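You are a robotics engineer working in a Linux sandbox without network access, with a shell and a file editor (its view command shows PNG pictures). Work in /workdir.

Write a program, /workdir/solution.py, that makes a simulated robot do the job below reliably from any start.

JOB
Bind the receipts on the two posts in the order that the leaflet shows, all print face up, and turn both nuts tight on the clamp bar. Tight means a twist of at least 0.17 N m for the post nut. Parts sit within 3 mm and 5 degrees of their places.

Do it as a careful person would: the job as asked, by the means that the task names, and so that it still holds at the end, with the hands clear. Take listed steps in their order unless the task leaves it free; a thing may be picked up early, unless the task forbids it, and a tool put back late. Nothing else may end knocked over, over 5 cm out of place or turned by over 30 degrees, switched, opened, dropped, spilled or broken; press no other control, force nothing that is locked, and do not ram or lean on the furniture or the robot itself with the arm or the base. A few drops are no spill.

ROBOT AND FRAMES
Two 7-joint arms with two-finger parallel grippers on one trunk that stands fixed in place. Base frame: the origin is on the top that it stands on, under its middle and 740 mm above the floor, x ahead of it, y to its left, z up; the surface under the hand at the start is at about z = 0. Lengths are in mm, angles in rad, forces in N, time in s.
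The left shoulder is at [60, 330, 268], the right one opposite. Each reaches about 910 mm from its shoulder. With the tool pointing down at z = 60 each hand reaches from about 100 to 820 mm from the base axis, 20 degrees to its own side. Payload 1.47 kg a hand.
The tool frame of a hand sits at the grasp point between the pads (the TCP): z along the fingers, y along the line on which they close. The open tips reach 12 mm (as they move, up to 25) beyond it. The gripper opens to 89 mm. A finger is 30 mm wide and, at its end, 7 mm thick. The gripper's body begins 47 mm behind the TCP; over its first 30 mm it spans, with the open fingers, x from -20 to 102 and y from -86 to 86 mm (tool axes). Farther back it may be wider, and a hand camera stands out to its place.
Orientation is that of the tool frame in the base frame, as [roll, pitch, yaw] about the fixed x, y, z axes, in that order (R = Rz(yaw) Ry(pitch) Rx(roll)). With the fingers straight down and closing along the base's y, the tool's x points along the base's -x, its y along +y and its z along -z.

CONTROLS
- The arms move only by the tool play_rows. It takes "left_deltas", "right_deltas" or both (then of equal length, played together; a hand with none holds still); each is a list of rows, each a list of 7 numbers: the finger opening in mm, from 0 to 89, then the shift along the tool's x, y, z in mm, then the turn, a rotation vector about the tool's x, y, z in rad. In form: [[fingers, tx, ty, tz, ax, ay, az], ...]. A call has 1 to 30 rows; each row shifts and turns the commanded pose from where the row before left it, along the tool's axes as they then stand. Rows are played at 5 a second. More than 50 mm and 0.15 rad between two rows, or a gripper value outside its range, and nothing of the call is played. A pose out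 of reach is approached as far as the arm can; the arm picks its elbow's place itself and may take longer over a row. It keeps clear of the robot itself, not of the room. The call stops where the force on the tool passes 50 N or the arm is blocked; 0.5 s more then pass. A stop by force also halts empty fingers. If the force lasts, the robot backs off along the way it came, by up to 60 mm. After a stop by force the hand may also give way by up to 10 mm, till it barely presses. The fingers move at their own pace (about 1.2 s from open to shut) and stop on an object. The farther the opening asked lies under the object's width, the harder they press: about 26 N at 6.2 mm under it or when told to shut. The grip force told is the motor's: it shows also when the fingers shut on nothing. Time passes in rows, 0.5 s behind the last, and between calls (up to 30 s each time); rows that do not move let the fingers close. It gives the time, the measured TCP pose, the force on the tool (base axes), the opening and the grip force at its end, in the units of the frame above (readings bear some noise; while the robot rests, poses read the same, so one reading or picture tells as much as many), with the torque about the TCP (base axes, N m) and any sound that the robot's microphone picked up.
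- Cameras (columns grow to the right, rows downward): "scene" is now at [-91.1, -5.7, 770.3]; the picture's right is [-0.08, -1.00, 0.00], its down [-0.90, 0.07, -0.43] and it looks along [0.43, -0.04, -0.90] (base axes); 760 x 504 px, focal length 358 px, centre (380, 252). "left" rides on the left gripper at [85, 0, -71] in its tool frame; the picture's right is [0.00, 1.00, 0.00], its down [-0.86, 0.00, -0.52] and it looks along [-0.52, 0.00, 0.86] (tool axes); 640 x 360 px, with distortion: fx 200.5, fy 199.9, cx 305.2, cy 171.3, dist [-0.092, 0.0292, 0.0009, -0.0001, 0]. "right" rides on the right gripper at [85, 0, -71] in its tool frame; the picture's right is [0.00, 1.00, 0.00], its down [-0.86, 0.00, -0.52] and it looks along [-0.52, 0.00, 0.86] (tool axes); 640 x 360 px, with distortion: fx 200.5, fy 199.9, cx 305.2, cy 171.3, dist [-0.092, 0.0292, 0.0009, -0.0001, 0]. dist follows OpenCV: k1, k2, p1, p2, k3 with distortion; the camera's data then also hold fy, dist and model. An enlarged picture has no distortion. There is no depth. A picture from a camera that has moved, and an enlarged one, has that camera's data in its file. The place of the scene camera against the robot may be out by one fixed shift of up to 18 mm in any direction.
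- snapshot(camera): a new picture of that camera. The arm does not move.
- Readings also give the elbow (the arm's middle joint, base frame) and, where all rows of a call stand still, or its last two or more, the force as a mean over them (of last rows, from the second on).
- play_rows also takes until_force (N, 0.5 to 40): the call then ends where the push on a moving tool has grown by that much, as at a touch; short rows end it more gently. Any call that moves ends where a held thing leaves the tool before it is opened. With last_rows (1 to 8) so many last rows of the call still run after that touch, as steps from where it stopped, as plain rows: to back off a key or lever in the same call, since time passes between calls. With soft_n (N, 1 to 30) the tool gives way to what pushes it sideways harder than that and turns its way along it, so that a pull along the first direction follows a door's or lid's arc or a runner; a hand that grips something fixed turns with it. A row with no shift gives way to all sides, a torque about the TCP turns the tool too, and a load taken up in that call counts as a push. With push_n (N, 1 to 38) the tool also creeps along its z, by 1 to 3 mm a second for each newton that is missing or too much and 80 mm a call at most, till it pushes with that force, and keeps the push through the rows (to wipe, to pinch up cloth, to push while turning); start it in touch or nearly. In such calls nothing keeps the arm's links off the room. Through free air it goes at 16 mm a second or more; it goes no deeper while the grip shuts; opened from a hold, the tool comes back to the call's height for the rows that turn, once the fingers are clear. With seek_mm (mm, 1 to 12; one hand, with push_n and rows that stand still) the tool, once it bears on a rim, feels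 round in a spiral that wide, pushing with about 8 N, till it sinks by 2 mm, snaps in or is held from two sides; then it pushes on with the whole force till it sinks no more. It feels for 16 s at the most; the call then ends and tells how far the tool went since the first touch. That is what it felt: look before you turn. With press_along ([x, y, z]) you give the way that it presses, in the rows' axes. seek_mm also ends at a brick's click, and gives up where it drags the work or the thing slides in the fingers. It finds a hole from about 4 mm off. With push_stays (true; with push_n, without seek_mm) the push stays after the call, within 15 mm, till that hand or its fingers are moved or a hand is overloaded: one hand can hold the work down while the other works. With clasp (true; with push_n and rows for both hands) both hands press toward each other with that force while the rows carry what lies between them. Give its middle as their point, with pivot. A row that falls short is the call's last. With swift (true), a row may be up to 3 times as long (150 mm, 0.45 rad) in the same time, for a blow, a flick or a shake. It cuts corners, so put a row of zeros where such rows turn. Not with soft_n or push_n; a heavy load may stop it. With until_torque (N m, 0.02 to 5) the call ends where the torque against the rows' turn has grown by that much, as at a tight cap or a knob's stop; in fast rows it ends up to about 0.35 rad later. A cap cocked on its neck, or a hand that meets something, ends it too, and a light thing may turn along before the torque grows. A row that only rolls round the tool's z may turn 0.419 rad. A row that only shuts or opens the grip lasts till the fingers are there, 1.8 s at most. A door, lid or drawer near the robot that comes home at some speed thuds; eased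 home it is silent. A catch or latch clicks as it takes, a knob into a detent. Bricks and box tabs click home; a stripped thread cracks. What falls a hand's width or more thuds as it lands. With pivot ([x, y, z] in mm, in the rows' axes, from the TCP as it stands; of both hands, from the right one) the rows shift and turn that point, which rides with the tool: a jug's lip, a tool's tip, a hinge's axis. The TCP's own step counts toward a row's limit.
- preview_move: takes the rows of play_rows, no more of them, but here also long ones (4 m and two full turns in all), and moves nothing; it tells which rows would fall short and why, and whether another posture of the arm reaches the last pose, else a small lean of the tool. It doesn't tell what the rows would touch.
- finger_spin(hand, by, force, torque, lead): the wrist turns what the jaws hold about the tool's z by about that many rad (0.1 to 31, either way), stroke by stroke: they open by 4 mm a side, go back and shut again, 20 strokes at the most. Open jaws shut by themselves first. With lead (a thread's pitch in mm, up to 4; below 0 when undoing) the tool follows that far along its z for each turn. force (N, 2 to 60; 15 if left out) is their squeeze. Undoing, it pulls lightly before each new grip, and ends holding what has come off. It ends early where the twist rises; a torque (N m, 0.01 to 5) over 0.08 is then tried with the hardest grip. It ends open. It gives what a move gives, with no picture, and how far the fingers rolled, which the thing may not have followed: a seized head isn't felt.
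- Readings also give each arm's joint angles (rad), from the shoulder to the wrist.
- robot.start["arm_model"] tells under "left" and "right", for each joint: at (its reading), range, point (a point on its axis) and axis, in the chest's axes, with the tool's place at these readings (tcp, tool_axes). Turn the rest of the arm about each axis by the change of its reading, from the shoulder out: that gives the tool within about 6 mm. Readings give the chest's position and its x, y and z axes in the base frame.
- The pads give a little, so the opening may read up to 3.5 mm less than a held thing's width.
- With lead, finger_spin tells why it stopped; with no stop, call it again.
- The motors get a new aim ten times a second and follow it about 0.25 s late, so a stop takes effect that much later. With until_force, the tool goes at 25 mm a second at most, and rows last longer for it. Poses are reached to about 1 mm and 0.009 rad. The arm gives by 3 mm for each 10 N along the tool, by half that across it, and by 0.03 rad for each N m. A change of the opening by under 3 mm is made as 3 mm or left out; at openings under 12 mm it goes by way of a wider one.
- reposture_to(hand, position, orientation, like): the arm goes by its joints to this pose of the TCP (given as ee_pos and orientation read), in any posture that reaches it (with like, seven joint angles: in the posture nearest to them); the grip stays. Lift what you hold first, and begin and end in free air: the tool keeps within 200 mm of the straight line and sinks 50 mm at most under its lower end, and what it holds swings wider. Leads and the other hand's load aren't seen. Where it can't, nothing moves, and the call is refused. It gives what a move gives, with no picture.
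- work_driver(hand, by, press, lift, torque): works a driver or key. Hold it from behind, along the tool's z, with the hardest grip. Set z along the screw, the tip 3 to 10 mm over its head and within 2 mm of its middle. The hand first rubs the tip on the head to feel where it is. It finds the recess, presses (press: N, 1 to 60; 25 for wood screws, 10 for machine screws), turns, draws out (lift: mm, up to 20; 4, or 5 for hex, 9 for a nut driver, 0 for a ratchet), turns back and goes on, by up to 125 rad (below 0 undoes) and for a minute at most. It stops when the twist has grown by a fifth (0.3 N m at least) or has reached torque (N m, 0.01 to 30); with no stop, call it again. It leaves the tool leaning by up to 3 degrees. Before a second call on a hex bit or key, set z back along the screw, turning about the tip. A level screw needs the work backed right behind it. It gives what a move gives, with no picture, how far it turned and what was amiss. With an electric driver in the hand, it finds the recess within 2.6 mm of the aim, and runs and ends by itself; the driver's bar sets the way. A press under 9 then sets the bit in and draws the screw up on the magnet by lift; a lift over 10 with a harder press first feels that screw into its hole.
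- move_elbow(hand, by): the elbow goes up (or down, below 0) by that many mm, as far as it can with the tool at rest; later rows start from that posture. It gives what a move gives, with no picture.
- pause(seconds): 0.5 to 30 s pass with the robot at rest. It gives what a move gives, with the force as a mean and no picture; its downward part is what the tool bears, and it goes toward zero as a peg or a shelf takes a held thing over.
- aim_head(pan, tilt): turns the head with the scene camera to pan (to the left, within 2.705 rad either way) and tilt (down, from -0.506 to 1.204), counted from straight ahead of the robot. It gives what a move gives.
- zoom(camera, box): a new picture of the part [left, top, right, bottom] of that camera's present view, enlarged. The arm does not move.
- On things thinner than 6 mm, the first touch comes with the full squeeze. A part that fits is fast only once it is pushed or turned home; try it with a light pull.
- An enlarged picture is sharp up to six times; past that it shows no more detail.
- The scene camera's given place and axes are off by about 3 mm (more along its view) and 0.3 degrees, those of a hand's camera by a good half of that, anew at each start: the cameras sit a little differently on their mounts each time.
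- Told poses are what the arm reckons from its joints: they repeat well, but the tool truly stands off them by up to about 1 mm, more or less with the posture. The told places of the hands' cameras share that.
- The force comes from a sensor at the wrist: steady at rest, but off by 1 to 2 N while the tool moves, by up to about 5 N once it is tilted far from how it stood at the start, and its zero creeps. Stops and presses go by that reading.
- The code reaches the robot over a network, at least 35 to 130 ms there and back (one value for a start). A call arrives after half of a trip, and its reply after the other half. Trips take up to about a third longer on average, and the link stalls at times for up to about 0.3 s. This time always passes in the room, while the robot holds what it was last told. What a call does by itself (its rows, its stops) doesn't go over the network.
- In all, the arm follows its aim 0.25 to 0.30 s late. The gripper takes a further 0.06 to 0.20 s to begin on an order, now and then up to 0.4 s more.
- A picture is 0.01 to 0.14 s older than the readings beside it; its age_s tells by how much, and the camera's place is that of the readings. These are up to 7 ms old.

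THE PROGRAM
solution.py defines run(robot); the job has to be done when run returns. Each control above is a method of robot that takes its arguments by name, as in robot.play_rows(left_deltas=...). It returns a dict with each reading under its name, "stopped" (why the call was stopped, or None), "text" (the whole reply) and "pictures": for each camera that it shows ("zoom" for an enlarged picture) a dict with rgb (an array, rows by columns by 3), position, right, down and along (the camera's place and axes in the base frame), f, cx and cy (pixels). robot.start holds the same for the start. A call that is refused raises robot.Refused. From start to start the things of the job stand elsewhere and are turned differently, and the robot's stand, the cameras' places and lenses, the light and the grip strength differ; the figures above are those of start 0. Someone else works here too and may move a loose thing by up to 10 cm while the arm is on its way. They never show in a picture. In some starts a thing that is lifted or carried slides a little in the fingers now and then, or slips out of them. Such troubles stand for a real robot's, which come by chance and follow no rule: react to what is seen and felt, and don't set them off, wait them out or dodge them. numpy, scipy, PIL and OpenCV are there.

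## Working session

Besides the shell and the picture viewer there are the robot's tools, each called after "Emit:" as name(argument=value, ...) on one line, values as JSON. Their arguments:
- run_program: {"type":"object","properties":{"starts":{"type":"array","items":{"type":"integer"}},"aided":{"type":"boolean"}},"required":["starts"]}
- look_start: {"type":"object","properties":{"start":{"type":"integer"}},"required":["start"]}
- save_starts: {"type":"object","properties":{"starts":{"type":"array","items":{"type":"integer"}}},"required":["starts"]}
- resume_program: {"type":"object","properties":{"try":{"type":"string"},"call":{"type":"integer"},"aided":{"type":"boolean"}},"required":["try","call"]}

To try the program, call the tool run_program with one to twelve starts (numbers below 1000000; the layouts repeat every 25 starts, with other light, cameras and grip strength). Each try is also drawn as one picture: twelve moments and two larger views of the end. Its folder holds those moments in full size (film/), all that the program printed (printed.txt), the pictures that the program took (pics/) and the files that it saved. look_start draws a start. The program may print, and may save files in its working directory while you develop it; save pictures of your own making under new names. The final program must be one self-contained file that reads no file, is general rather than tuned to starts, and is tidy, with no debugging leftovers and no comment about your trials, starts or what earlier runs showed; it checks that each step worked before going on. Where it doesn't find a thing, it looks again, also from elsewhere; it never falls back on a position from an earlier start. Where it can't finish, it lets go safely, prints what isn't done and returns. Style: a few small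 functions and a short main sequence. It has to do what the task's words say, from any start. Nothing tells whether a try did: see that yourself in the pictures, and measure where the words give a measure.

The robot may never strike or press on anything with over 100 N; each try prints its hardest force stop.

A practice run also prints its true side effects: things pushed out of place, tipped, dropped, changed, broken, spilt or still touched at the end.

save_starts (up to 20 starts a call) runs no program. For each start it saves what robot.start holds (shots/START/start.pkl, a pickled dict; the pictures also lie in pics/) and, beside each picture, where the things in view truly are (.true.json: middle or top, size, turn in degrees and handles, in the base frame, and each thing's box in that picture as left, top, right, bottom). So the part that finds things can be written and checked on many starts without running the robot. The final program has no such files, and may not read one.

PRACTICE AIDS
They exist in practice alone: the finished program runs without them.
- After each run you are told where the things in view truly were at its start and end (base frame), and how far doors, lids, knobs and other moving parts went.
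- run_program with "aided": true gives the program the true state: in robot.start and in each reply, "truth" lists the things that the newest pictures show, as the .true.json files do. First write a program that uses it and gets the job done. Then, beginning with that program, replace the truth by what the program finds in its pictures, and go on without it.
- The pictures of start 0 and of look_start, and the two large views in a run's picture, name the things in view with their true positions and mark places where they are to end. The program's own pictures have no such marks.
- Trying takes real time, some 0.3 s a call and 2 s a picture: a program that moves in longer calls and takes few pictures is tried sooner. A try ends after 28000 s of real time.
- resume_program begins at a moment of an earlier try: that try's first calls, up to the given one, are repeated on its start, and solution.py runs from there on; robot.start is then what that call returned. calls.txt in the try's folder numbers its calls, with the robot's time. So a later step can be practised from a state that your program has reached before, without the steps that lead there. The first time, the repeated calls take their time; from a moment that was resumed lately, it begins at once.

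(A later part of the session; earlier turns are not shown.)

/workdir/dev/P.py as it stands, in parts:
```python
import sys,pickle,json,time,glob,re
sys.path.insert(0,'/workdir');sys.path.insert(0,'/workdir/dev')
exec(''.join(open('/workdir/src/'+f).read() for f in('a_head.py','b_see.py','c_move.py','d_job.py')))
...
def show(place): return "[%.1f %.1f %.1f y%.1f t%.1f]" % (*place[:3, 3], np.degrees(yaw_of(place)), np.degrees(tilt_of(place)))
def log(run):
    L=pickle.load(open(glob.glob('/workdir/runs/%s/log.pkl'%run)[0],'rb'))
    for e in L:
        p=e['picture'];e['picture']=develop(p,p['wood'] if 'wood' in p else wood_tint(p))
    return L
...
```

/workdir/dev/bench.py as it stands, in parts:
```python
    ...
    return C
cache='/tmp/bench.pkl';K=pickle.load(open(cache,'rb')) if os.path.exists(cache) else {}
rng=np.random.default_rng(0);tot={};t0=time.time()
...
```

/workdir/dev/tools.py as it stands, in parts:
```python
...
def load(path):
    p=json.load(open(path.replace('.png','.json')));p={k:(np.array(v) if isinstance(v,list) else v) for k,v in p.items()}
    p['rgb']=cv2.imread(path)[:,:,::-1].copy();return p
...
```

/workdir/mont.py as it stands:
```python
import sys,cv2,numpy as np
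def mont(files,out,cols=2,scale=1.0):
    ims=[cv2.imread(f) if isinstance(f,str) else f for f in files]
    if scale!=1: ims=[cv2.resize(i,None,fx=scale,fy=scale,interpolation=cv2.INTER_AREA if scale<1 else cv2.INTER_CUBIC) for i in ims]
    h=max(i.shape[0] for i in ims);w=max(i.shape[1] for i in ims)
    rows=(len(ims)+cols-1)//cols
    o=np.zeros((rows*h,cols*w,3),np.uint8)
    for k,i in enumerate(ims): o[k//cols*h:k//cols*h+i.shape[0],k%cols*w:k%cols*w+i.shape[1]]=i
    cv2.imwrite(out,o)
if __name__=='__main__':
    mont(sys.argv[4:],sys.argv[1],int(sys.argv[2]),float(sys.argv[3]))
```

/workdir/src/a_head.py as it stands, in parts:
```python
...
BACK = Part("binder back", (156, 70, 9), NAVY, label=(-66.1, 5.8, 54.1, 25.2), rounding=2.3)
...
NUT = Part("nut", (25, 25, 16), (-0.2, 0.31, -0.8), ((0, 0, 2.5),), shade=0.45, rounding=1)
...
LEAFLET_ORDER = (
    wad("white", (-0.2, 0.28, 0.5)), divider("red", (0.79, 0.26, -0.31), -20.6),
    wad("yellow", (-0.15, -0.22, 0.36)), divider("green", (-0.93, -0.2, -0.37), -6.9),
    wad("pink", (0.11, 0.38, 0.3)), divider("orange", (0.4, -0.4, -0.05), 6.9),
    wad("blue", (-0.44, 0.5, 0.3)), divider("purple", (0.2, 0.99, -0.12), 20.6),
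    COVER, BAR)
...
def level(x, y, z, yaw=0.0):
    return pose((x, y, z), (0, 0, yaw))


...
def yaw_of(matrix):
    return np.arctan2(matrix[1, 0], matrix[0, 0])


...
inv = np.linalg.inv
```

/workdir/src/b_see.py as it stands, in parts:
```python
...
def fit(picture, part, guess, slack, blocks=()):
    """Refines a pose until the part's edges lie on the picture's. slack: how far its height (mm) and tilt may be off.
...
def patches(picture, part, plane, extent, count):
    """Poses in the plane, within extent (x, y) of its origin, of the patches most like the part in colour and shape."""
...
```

View /workdir/view/a.png

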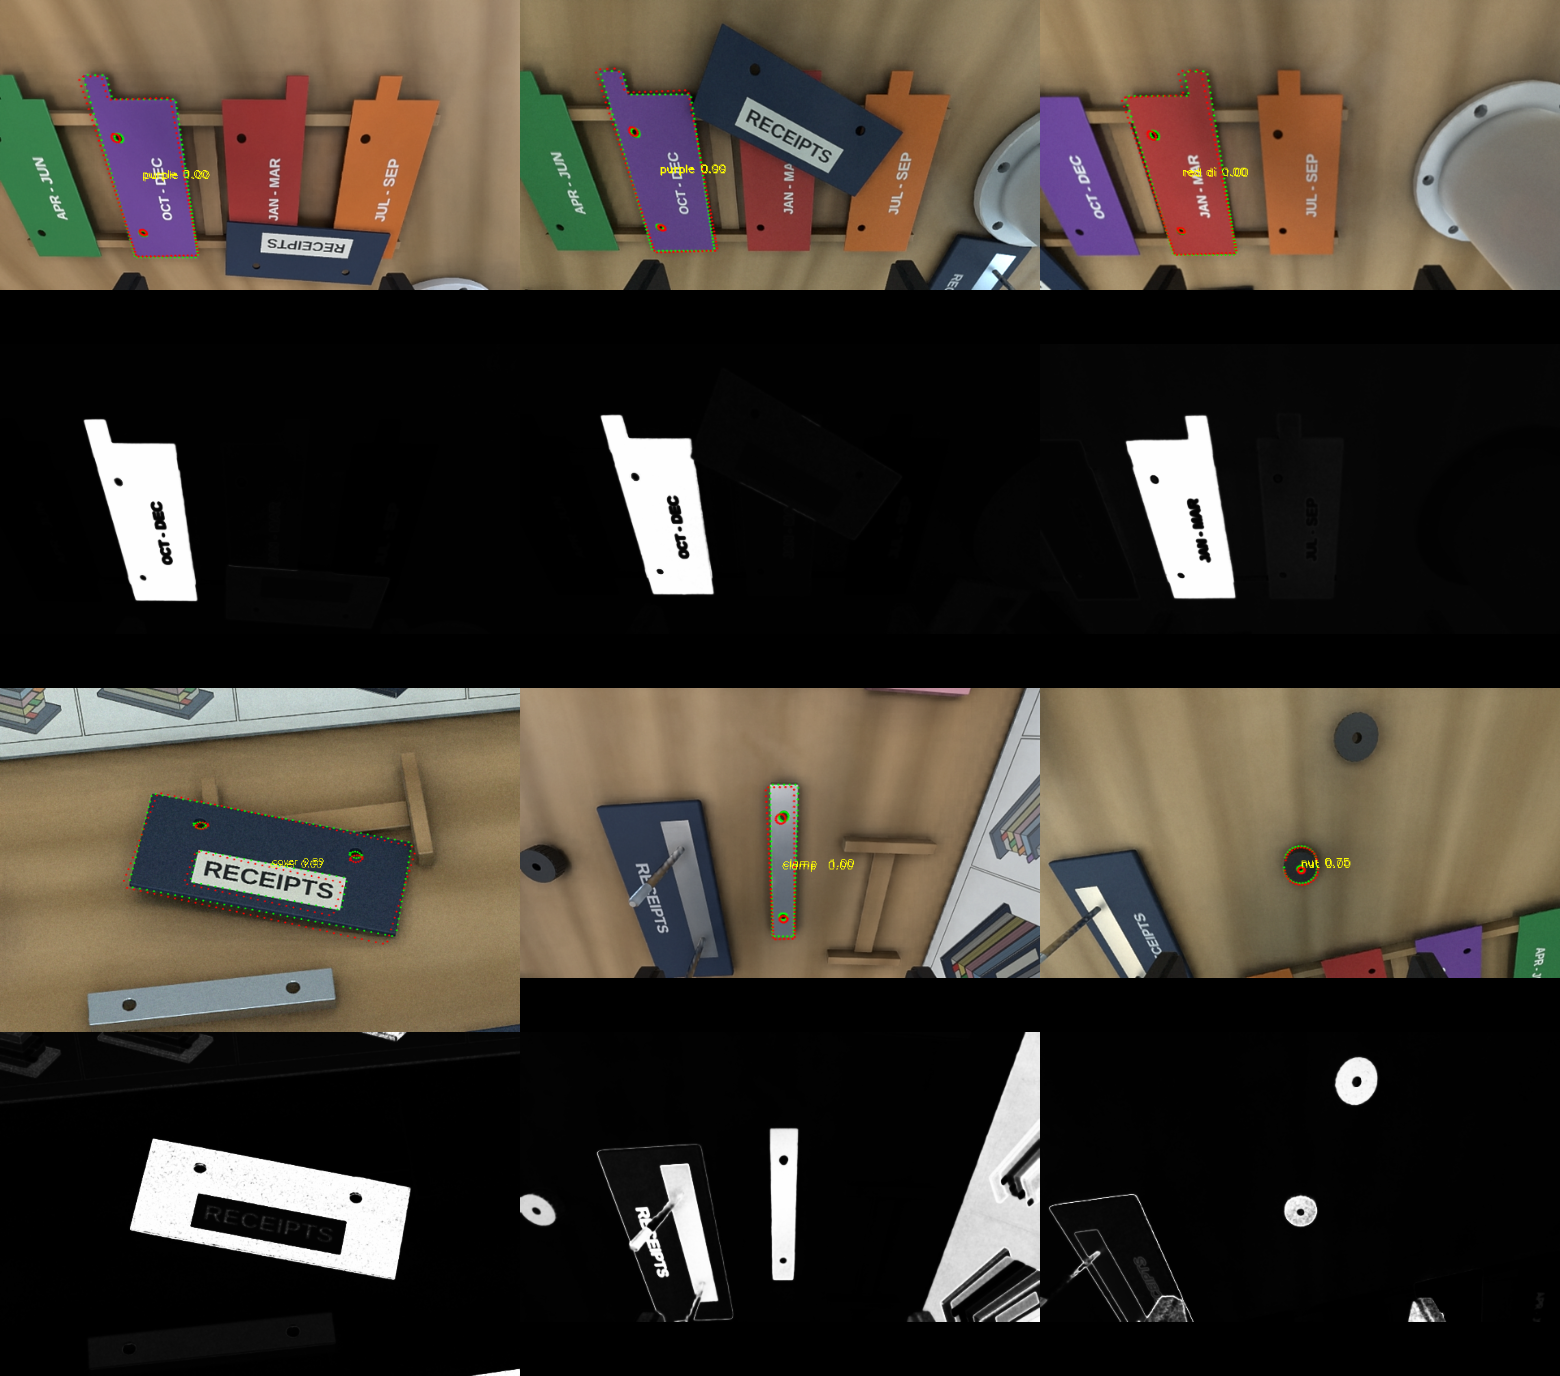

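```bash
cd /workdir && cat > /tmp/f.py <<'E'
import sys;sys.path.insert(0,'/workdir/dev')
from P import *
K=pickle.load(open('/tmp/bench.pkl','rb'));BY={p.name:p for p in(*LEAFLET_ORDER,BACK,NUT)};rng=np.random.default_rng(1)
for d,i in(('011_start12',10),('011_start3',8),('011_start5',13),('013_start0',9)):
    e=log(d)[i];q,T,n=K[d,i];p=BY[n];pic=e['picture']
    for k in range(6):
        G=level(*T[:2,3],12,yaw_of(T))@level(*rng.uniform(-10,10,2),rng.uniform(-6,6),rng.uniform(-.2,.2));P=next(patches(pic,p,G,(35,35),1))
        print(d,show(inv(T)@P),['%.2f %s'%(q,show(inv(T)@F)) for F,q in(fit(pic,p,P,(10,t),e['blocks']) for t in(.003,.15))])
E
python /tmp/f.py
```

```text
011_start12 [-2.6 2.4 -6.4 y-1.7 t0.1] ['1.00 [0.0 0.0 -0.0 y0.0 t0.0]', '1.00 [0.1 -0.2 0.4 y-0.2 t0.4]']
011_start12 [2.3 0.2 1.8 y-2.1 t0.1] ['1.00 [0.1 -0.1 0.1 y-0.0 t0.0]', '1.00 [0.1 -0.2 0.5 y-0.2 t0.4]']
011_start12 [0.8 0.6 0.9 y0.9 t0.1] ['1.00 [0.0 -0.0 0.0 y-0.0 t0.0]', '1.00 [0.1 -0.2 0.5 y-0.2 t0.4]']
011_start12 [-1.5 1.7 -4.5 y-1.1 t0.1] ['1.00 [-0.0 0.0 -0.0 y0.0 t0.0]', '1.00 [0.1 -0.2 0.4 y-0.2 t0.4]']
011_start12 [-3.0 1.7 -5.7 y-1.4 t0.1] ['1.00 [-0.0 0.0 -0.0 y-0.0 t0.0]', '1.00 [0.1 -0.2 0.4 y-0.2 t0.4]']
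011_start12 [-0.1 0.7 -2.3 y-1.0 t0.1] ['1.00 [0.0 -0.0 0.0 y-0.0 t0.0]', '1.00 [0.1 -0.2 0.4 y-0.2 t0.4]']
011_start3 [2.7 -0.9 4.2 y-1.1 t0.0] ['0.99 [0.0 -0.0 0.0 y0.0 t0.0]', '0.98 [0.2 -0.5 0.7 y-0.3 t0.7]']
011_start3 [1.6 -2.0 3.9 y-0.8 t0.0] ['0.99 [0.0 0.0 -0.0 y0.0 t0.0]', '0.98 [0.2 -0.5 0.6 y-0.2 t0.7]']
011_start3 [3.8 -2.4 5.1 y1.6 t0.0] ['0.99 [0.0 0.0 -0.0 y0.0 t0.0]', '0.98 [0.2 -0.5 0.6 y-0.2 t0.7]']
011_start3 [2.6 -1.5 3.2 y-2.0 t0.0] ['0.99 [0.0 -0.0 0.0 y-0.0 t0.0]', '0.98 [0.2 -0.5 0.6 y-0.2 t0.7]']
011_start3 [4.1 -1.1 4.8 y-1.5 t0.0] ['0.99 [0.0 0.0 -0.0 y-0.0 t0.0]', '0.98 [0.2 -0.5 0.8 y-0.3 t0.7]']
011_start3 [3.0 -2.2 3.8 y1.8 t0.0] ['0.99 [0.0 0.0 -0.0 y0.0 t0.0]', '0.98 [0.2 -0.5 0.6 y-0.2 t0.7]']
011_start5 [-0.4 1.1 0.4 y-1.4 t0.1] ['1.00 [0.0 -0.0 0.0 y0.0 t0.0]', '1.00 [0.1 -0.2 0.4 y-0.1 t0.4]']
011_start5 [-2.6 3.4 -5.5 y-1.6 t0.1] ['1.00 [0.0 -0.0 0.0 y0.0 t0.0]', '1.00 [0.0 -0.2 0.3 y-0.1 t0.4]']
011_start5 [1.0 -0.7 2.7 y-0.6 t0.1] ['1.00 [0.0 -0.0 0.0 y0.0 t0.0]', '1.00 [0.1 -0.2 0.4 y-0.1 t0.4]']
011_start5 [0.6 0.6 -0.1 y1.0 t0.1] ['1.00 [0.0 -0.0 0.0 y0.0 t0.0]', '1.00 [0.1 -0.2 0.4 y-0.1 t0.4]']
011_start5 [-1.7 3.2 -5.2 y-0.8 t0.1] ['1.00 [0.0 -0.0 0.0 y0.0 t0.0]', '1.00 [0.1 -0.2 0.4 y-0.1 t0.4]']
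011_start5 [-1.9 3.3 -6.0 y-0.4 t0.1] ['1.00 [-0.0 0.0 -0.0 y-0.0 t0.0]', '1.00 [0.1 -0.2 0.3 y-0.1 t0.4]']
013_start0 [0.6 -11.2 12.4 y-3.2 t7.2] ['0.05 [-0.5 -6.5 6.8 y-5.2 t7.2]', '0.13 [-0.0 -1.3 0.2 y-0.2 t3.0]']
013_start0 [0.7 -12.7 15.2 y-3.5 t7.2] ['0.05 [-0.5 -6.7 7.1 y-5.2 t7.2]', '0.13 [-0.0 -1.3 0.2 y-0.2 t2.8]']
013_start0 [0.7 -11.7 14.6 y-2.9 t7.2] ['0.42 [0.2 -9.6 12.8 y-3.3 t7.2]', '0.89 [0.0 -0.0 0.0 y-0.0 t0.0]']
013_start0 [0.3 -12.9 15.1 y-4.0 t7.2] ['0.05 [-0.5 -6.7 7.1 y-5.2 t7.2]', '0.13 [-0.0 -1.3 0.2 y-0.2 t2.8]']
013_start0 [1.0 -11.0 13.7 y-3.7 t7.2] ['0.05 [-0.5 -6.7 7.1 y-5.2 t7.2]', '0.13 [-0.0 -1.3 0.3 y-0.2 t3.0]']
013_start0 [-1.0 -8.3 8.4 y-6.1 t7.2] ['0.06 [-0.5 -6.2 6.4 y-5.1 t7.2]', '0.13 [-0.0 -1.3 0.2 y-0.2 t3.0]']
```

```bash
cd /workdir; ls; ls runs dev src; wc -l src/*; cat src/a_head.py src/b_see.py
```

```text
build.py
dev
mont.py
pics
runs
shots
solution.py
src
start0
view
dev:
P.py
base.py
bench.py
bundle.py
col.py
kin.py
lay.py
layouts.json
show.py
t1.py
t2.py
t3.py
tools.py
v.py
x_collect.py

runs:
003_start0
004_start0
005_start0
006_start0
007_start0
008_start0
009_start0
010_start0
011_start1
011_start12
011_start3
011_start5
012_start0
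013_start0
014_start0

src:
a_head.py
b_see.py
c_move.py
d_job.py
z_debug.py
   85 src/a_head.py
  220 src/b_see.py
  150 src/c_move.py
  281 src/d_job.py
   47 src/z_debug.py
  783 total
"""Binds the receipts: wads, dividers, cover and clamp bar go onto the posts, then both nuts are turned tight.

Lengths are in mm, angles in rad. A pose is a 4x4 matrix in the base frame. A part's frame lies in the middle
of its top face, x along its length, y toward its holes, z out of its print.
"""
from dataclasses import dataclass

import cv2
import numpy as np
from scipy.spatial.transform import Rotation


@dataclass(frozen=True)
class Part:
    name: str
    size: tuple           # length, width, thickness
    colour: tuple         # log red/green, log blue/green and log brightness, each against the wood of the top
    holes: tuple = ()     # x, y, radius
    label: tuple = ()     # left, bottom, right, top
    tab: float = None     # y of a divider's tab
    shade: float = 0.35   # how far the log brightness may stray
    rounding: float = 0   # radius of its edges


def punched(y):
    return (-40, y, 3.25), (40, y, 3.25)


def wad(name, colour):
    return Part(name + " wad", (130, 55, 12), colour, punched(15.5))


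def divider(name, colour, tab):
    return Part(name + " divider", (130, 55, 1.5), colour, punched(15.5), tab=tab, shade=0.5)


NAVY = (-0.37, 0.57, -0.62)
BACK = Part("binder back", (156, 70, 9), NAVY, label=(-66.1, 5.8, 54.1, 25.2), rounding=2.3)
COVER = Part("cover", (134, 57, 3), NAVY, punched(15.5), label=(-38, -21, 38, -1))
BAR = Part("clamp bar", (120, 18, 9), (-0.22, 0.34, 0.35), punched(0), shade=0.7)
NUT = Part("nut", (25, 25, 16), (-0.2, 0.31, -0.8), ((0, 0, 2.5),), shade=0.45, rounding=1)
FINGERS = Part("fingers", (30, 104, 0), NUT.colour, shade=1)
LEAFLET_ORDER = (
    wad("white", (-0.2, 0.28, 0.5)), divider("red", (0.79, 0.26, -0.31), -20.6),
    wad("yellow", (-0.15, -0.22, 0.36)), divider("green", (-0.93, -0.2, -0.37), -6.9),
    wad("pink", (0.11, 0.38, 0.3)), divider("orange", (0.4, -0.4, -0.05), 6.9),
    wad("blue", (-0.44, 0.5, 0.3)), divider("purple", (0.2, 0.99, -0.12), 20.6),
    COVER, BAR)
POSTS = np.array([[-46, 15.5, 78], [34, 15.5, 78]])   # their tips, in the frame of the back


# ---------------------------------------------------------------- poses

def pose(position=(0, 0, 0), turn=(0, 0, 0)):
    matrix = np.eye(4)
    matrix[:3, :3] = Rotation.from_rotvec(turn).as_matrix()
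    matrix[:3, 3] = position
    return matrix


def level(x, y, z, yaw=0.0):
    return pose((x, y, z), (0, 0, yaw))


def apply(matrix, points):
    return np.asarray(points, float) @ matrix[:3, :3].T + matrix[:3, 3]


def turn_of(matrix):
    return Rotation.from_matrix(matrix[:3, :3]).as_rotvec()


def yaw_of(matrix):
    return np.arctan2(matrix[1, 0], matrix[0, 0])


def tilt_of(matrix):
    return np.arccos(min(1.0, abs(matrix[2, 2])))


def wrap(angle):
    return (angle + np.pi) % (2 * np.pi) - np.pi


inv = np.linalg.inv


# ---------------------------------------------------------------- seeing

def project(picture, points):
    rays = points - picture["position"]
    depth = np.maximum(rays @ picture["along"], 1.0)
    return np.stack([picture["f"] * (rays @ picture["right"]) / depth + picture["cx"] - 0.5,
                     picture["f"] * (rays @ picture["down"]) / depth + picture["cy"] - 0.5], -1)


def sample(image, pixels):
    """Colours at these pixels; NaN outside the picture."""
    return cv2.remap(image, pixels.astype(np.float32), None, cv2.INTER_LINEAR, borderValue=(np.nan,) * 3)


def tint(rgb):
    red, green, blue = np.moveaxis(np.log(rgb + 4.0), -1, 0)
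    return np.stack([red - green, blue - green, (red + green + blue) / 3], -1)


def wood_tint(picture):
    """The tint of the wooden top, which stands for the camera's colour cast and exposure."""
    tints = tint(picture["rgb"][::3, ::3]).reshape(-1, 3)
    wooden = (np.abs(tints[:, :2] - (0.18, -0.31)) < 0.17).all(1)
    return np.median(tints[wooden], 0) if wooden.sum() > 200 else np.array([0.18, -0.31, 4.45])


def likeness(picture, rgb, part):
    """How well each colour suits the part, from 0 to 1. Shadow dulls a colour, so vivid ones get more slack."""
    off = tint(rgb) - picture["wood"] - part.colour
    slack = 0.075 + 0.16 * np.hypot(part.colour[0] + 0.19, part.colour[1] - 0.31)
    far = (off[..., 0] ** 2 + off[..., 1] ** 2) / slack ** 2 + ((off[..., 2] + 0.1) / (1.4 * part.shade)) ** 2
    return np.nan_to_num(1 / (1 + (far / 2) ** 2))


def box_corners(left, bottom, right, top):
    return np.array([[left, bottom], [right, bottom], [right, top], [left, top]], float)


def circle(x, y, radius, count):
    angles = np.arange(count) * 2 * np.pi / count
    return np.c_[x + radius * np.cos(angles), y + radius * np.sin(angles)]


def outline(part, margin=0):
    x, y = np.array(part.size[:2]) / 2 + margin
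    if part is NUT:
        return circle(0, 0, x, 32)
    corners = box_corners(-x, -y, x, y)
    if part.tab is None:
        return corners
    return np.insert(corners, 2, box_corners(x, part.tab - 6.9, x + 14, part.tab + 6.9), axis=0)


def space_round(part, place, margin):
    """Points that span the part and a margin round it."""
    rim = outline(part, margin)
    return apply(place, np.c_[rim, np.zeros(len(rim))])


def line(start, end, spacing):
    """Rows of point and tangent along a straight edge."""
    start, way = np.array(start, float), np.subtract(end, start)
    length = np.linalg.norm(way)
    count = max(1, int(length / spacing)) if length > 0.5 else 0
    return np.array([[*(start + way * (i + 0.5) / count), *way / length] for i in range(count)]).reshape(-1, 6)


def contour(corners, eye, top=0, foot=0):
    """The edges of a counterclockwise polygon at the height top, but at foot where the eye sees its wall."""
    edges = []
    for start, end in zip(corners, np.roll(corners, -1, 0)):
        z = foot if (eye[:2] - start) @ (end[1] - start[1], start[0] - end[0]) > 0 else top
        edges.append(line((*start, z), (*end, z), 3.5))
    return np.vstack(edges)


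def grazed(edges, eye, radius):
    """Moves edges from the core of a rounded shape out to where the eye's rays graze it."""
    outward = np.cross(edges[:, 3:], eye - edges[:, :3])
    return np.c_[edges[:, :3] + radius * outward / np.linalg.norm(outward, axis=1, keepdims=True), edges[:, 3:]]


def finger_edges():
    """The outline of the wide open fingers as their camera sees it, in the tool frame."""
    spans = np.array([[(15, 52.1, -4), (15, 52.1, 9)], [(13.3, 50, 12.2), (13.3, 47.4, 12.2)],
                      [(8, 44.4, 10.2), (-12, 44.4, 10.2)], [(-14.3, 44.4, 8), (-14.3, 44.4, -20)]])
    return np.vstack([line(*ends, 0.8) for ends in (*spans, *spans[:, ::-1] * (1, -1, 1))])


def visible_edges(part, eye):
    """The part's edges as the eye sees them: rows of point, tangent and group (0 outline, 1 holes or posts, 2 label)."""
    if part is FINGERS:
        return np.pad(finger_edges(), ((0, 0), (0, 1)))
    thickness, radius = part.size[2], part.rounding
    wall = 0 if part is BAR else thickness      # the bar's walls mirror what lies round it
    groups = [(0, grazed(contour(outline(part, -radius), eye, -radius, radius - wall), eye, radius))]
    groups += [(1, contour(circle(*hole, 16)[::-1], eye, 0, -thickness * (thickness < 4))) for hole in part.holes]
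    if part.label:
        groups.append((2, contour(box_corners(*part.label), eye)))
    if part is BACK:
        threads = [(tip - (0, 0, 15), tip - (0, 0, 2.5)) for tip in POSTS]
        groups += [(1, grazed(line(*ends[::way], 1), eye, 2.5)) for ends in threads for way in (1, -1)]
    return np.vstack([np.c_[edges, np.full(len(edges), group)] for group, edges in groups])


def hidden(points, eye, blocks):
    """Which points lie behind any block: a pose with the low and the high corner of a box."""
    mask = np.zeros(len(points), bool)
    for place, low, high in blocks:
        start = apply(inv(place), eye)
        rays = apply(inv(place), points) - start + 1e-9
        crossings = np.sort([(np.array(low) - start) / rays, (np.array(high) - start) / rays], 0)
        enter, leave = crossings[0].max(1), crossings[1].min(1)
        mask |= (enter < leave) & (enter < 1) & (leave > 0)
    return mask


def edge_offsets(picture, part, place, reach, blocks):
    """For each edge point: how far off (px) the picture's edge lies, within about reach mm, and how clear it is."""
    edges = visible_edges(part, apply(inv(place), picture["position"]))
    edges = edges[~hidden(apply(place, edges[:, :3]), picture["position"], blocks)]
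    rims = np.c_[edges[:, :2], edges[:, 2] * (edges[:, 2] != -part.size[2])]
    pixels, along, rims = (project(picture, apply(place, p)) for p in (edges[:, :3], edges[:, :3] + edges[:, 3:6], rims))
    along = (along - pixels) / (np.linalg.norm(along - pixels, axis=1, keepdims=True) + 1e-9)
    outward = along[:, ::-1] * (-1, 1)
    span = max(1.5, reach * picture["f"] / np.linalg.norm(place[:3, 3] - picture["position"]))
    steps = np.arange(-int(1.5 * span) - 5, int(1.5 * span) + 5.1, 0.5)
    across = pixels[:, None] + steps[:, None] * outward[:, None]
    colours = np.mean([sample(picture["smooth"], across + shift * along[:, None]) for shift in (-1, 0, 1)], 0)
    change = np.nan_to_num(np.linalg.norm(colours[:, 8:-4] - colours[:, 4:-8], axis=2))
    steps, to_rim = steps[6:-6], ((rims - pixels) * outward).sum(1, keepdims=True)
    steps = np.where(abs(steps - to_rim) < abs(steps), steps - to_rim, steps)     # a wall shows by its rim or its foot
    own = likeness(picture, colours, part)
    border = np.where(edges[:, 6:] == 0, 0.15 + own[:, 1:-11] * (1.2 - own[:, 11:-1]), 1)
    peaks = (change >= np.roll(change, 1, 1)) & (change >= np.roll(change, -1, 1))
    merit = (peaks * np.sqrt(change) * border * np.exp(-0.5 * (steps / span) ** 2))[:, 1:-1]
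    best, rows = merit.argmax(1) + 1, np.arange(len(edges))
    before, at, after = (change[rows, best + i] for i in (-1, 0, 1))
    offsets = steps[rows, best] + 0.25 * (before - after) / np.minimum(before - 2 * at + after, -1e-6)
    clarity = np.clip((at - 4) / 8, 0, 1) * (merit.max(1) > 0)
    inside = np.isfinite(colours).all((1, 2))
    return edges[inside], outward[inside], offsets[inside], clarity[inside], span


def fit(picture, part, guess, slack, blocks=()):
    """Refines a pose until the part's edges lie on the picture's. slack: how far its height (mm) and tilt may be off.

    Returns the pose and the share of the edges that were found, for the worst of outline, holes and label.
    """
    place = guess
    prior = np.diag(1 / np.array([30, 30, slack[0], slack[1], slack[1], 0.5]))
    for reach in (7, 5, 3.5, 2.5, 1.5, 1, 0.7, 0.7):
        edges, outward, offsets, clarity, span = edge_offsets(picture, part, place, reach, blocks)
        if len(edges) < 25:
            return place, 0.0
        pixels = project(picture, apply(place, edges[:, :3]))
        slopes = np.stack([((project(picture, apply(place @ pose(d[:3], d[3:]), edges[:, :3])) - pixels)
                            * outward).sum(1) for d in np.eye(6) * 1e-3], 1) * 1e3
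        drift = inv(guess) @ place
        drift, step = np.r_[drift[:3, 3], turn_of(drift)], np.zeros(6)
        for scale in (span, span / 2, span / 3, span / 4):
            weights = clarity / (1 + ((offsets - slopes @ step) / scale) ** 2) ** 2 / scale ** 2 / 4
            step = np.linalg.solve(slopes.T * weights @ slopes + prior ** 2,
                                   slopes.T @ (weights * offsets) - prior ** 2 @ drift)
        place = place @ pose(step[:3], step[3:])
    found = clarity * (np.abs(offsets - slopes @ step) < 0.7 * span)
    return place, min(found[edges[:, 6] == group].mean() for group in set(edges[:, 6]))


def patches(picture, part, plane, extent, count):
    """Poses in the plane, within extent (x, y) of its origin, of the patches most like the part in colour and shape."""
    cell = 2.0
    length, width, thickness = part.size
    xs, ys = (np.arange(-half - length / 2, half + length / 2, cell) for half in extent)
    grid = np.stack([*np.meshgrid(xs, ys), np.full((len(ys), len(xs)), -thickness / 2)], -1)
    like = likeness(picture, sample(picture["smooth"], project(picture, apply(plane, grid))), part).astype(np.float32)
    u, v = np.meshgrid(*[np.arange(-int(length / 3) - 4, int(length / 3) + 5) * cell] * 2)
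    angles = [0] if part is NUT else np.radians(np.arange(-88, 90, 4))
    scores = []
    for angle in angles:
        x, y = u * np.cos(angle) + v * np.sin(angle), v * np.cos(angle) - u * np.sin(angle)
        out = np.hypot(x, y) - length / 2 if part is NUT else np.maximum(abs(x) - length / 2, abs(y) - width / 2)
        rim, ring = (out < 0) & (out > -14), (out > 2) & (out < 10)
        scores.append(cv2.filter2D(like, -1, rim / rim.sum() - 0.8 * ring / ring.sum(), borderType=cv2.BORDER_CONSTANT))
    score, turn = np.max(scores, 0), np.argmax(scores, 0)
    for _ in range(count):
        at = np.unravel_index(score.argmax(), score.shape)
        if score[at] < 0.25:
            return
        yield plane @ level(*grid[at][:2], 0, angles[turn[at]])
        score[np.linalg.norm(grid - grid[at], axis=2) < max(width / 2, 25)] = 0


def detect(picture, part, plane, extent, tilts, blocks=(), count=3):
    """Sightings of the part near the plane's origin, as (quality, pose), the best first.

    tilts: how far it may be tilted; a later one has to fit clearly better to be believed.
    """
    sightings = []
    for patch in patches(picture, part, plane, extent, count):
        fits = [(*fit(picture, part, patch @ level(0, 0, 0, turn), (10, tilt), blocks), 0.08 * rank)
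                for turn in ((0,) if part in (NUT, BAR) else (0, np.pi)) for rank, tilt in enumerate(tilts)]
        place, quality, _ = max(fits, key=lambda result: result[1] - result[2])
        sightings.append((quality, place))
    return sorted(sightings, key=lambda sighting: -sighting[0])


def develop(picture, wood):
    return dict(picture, wood=wood, smooth=cv2.GaussianBlur(picture["rgb"].astype(np.float32), (0, 0), 0.7))


def box_round(lens, points):
    """The box, in a camera's whole picture, that takes in these points."""
    flat = (project(lens, points) - (lens["cx"], lens["cy"])) / lens["f"]
    square, (k1, k2, *_) = np.minimum((flat ** 2).sum(1, keepdims=True), 3), lens.get("dist", (0, 0))
    pixels = flat * (1 + k1 * square + k2 * square ** 2) * lens["f"] + (lens["cx"], lens["cy"])
    size = np.array(lens["rgb"].shape[1::-1])
    return np.r_[np.clip(pixels.min(0) - 8, 0, size - 60), np.clip(pixels.max(0) + 8, 60, size)].astype(int).tolist()
```

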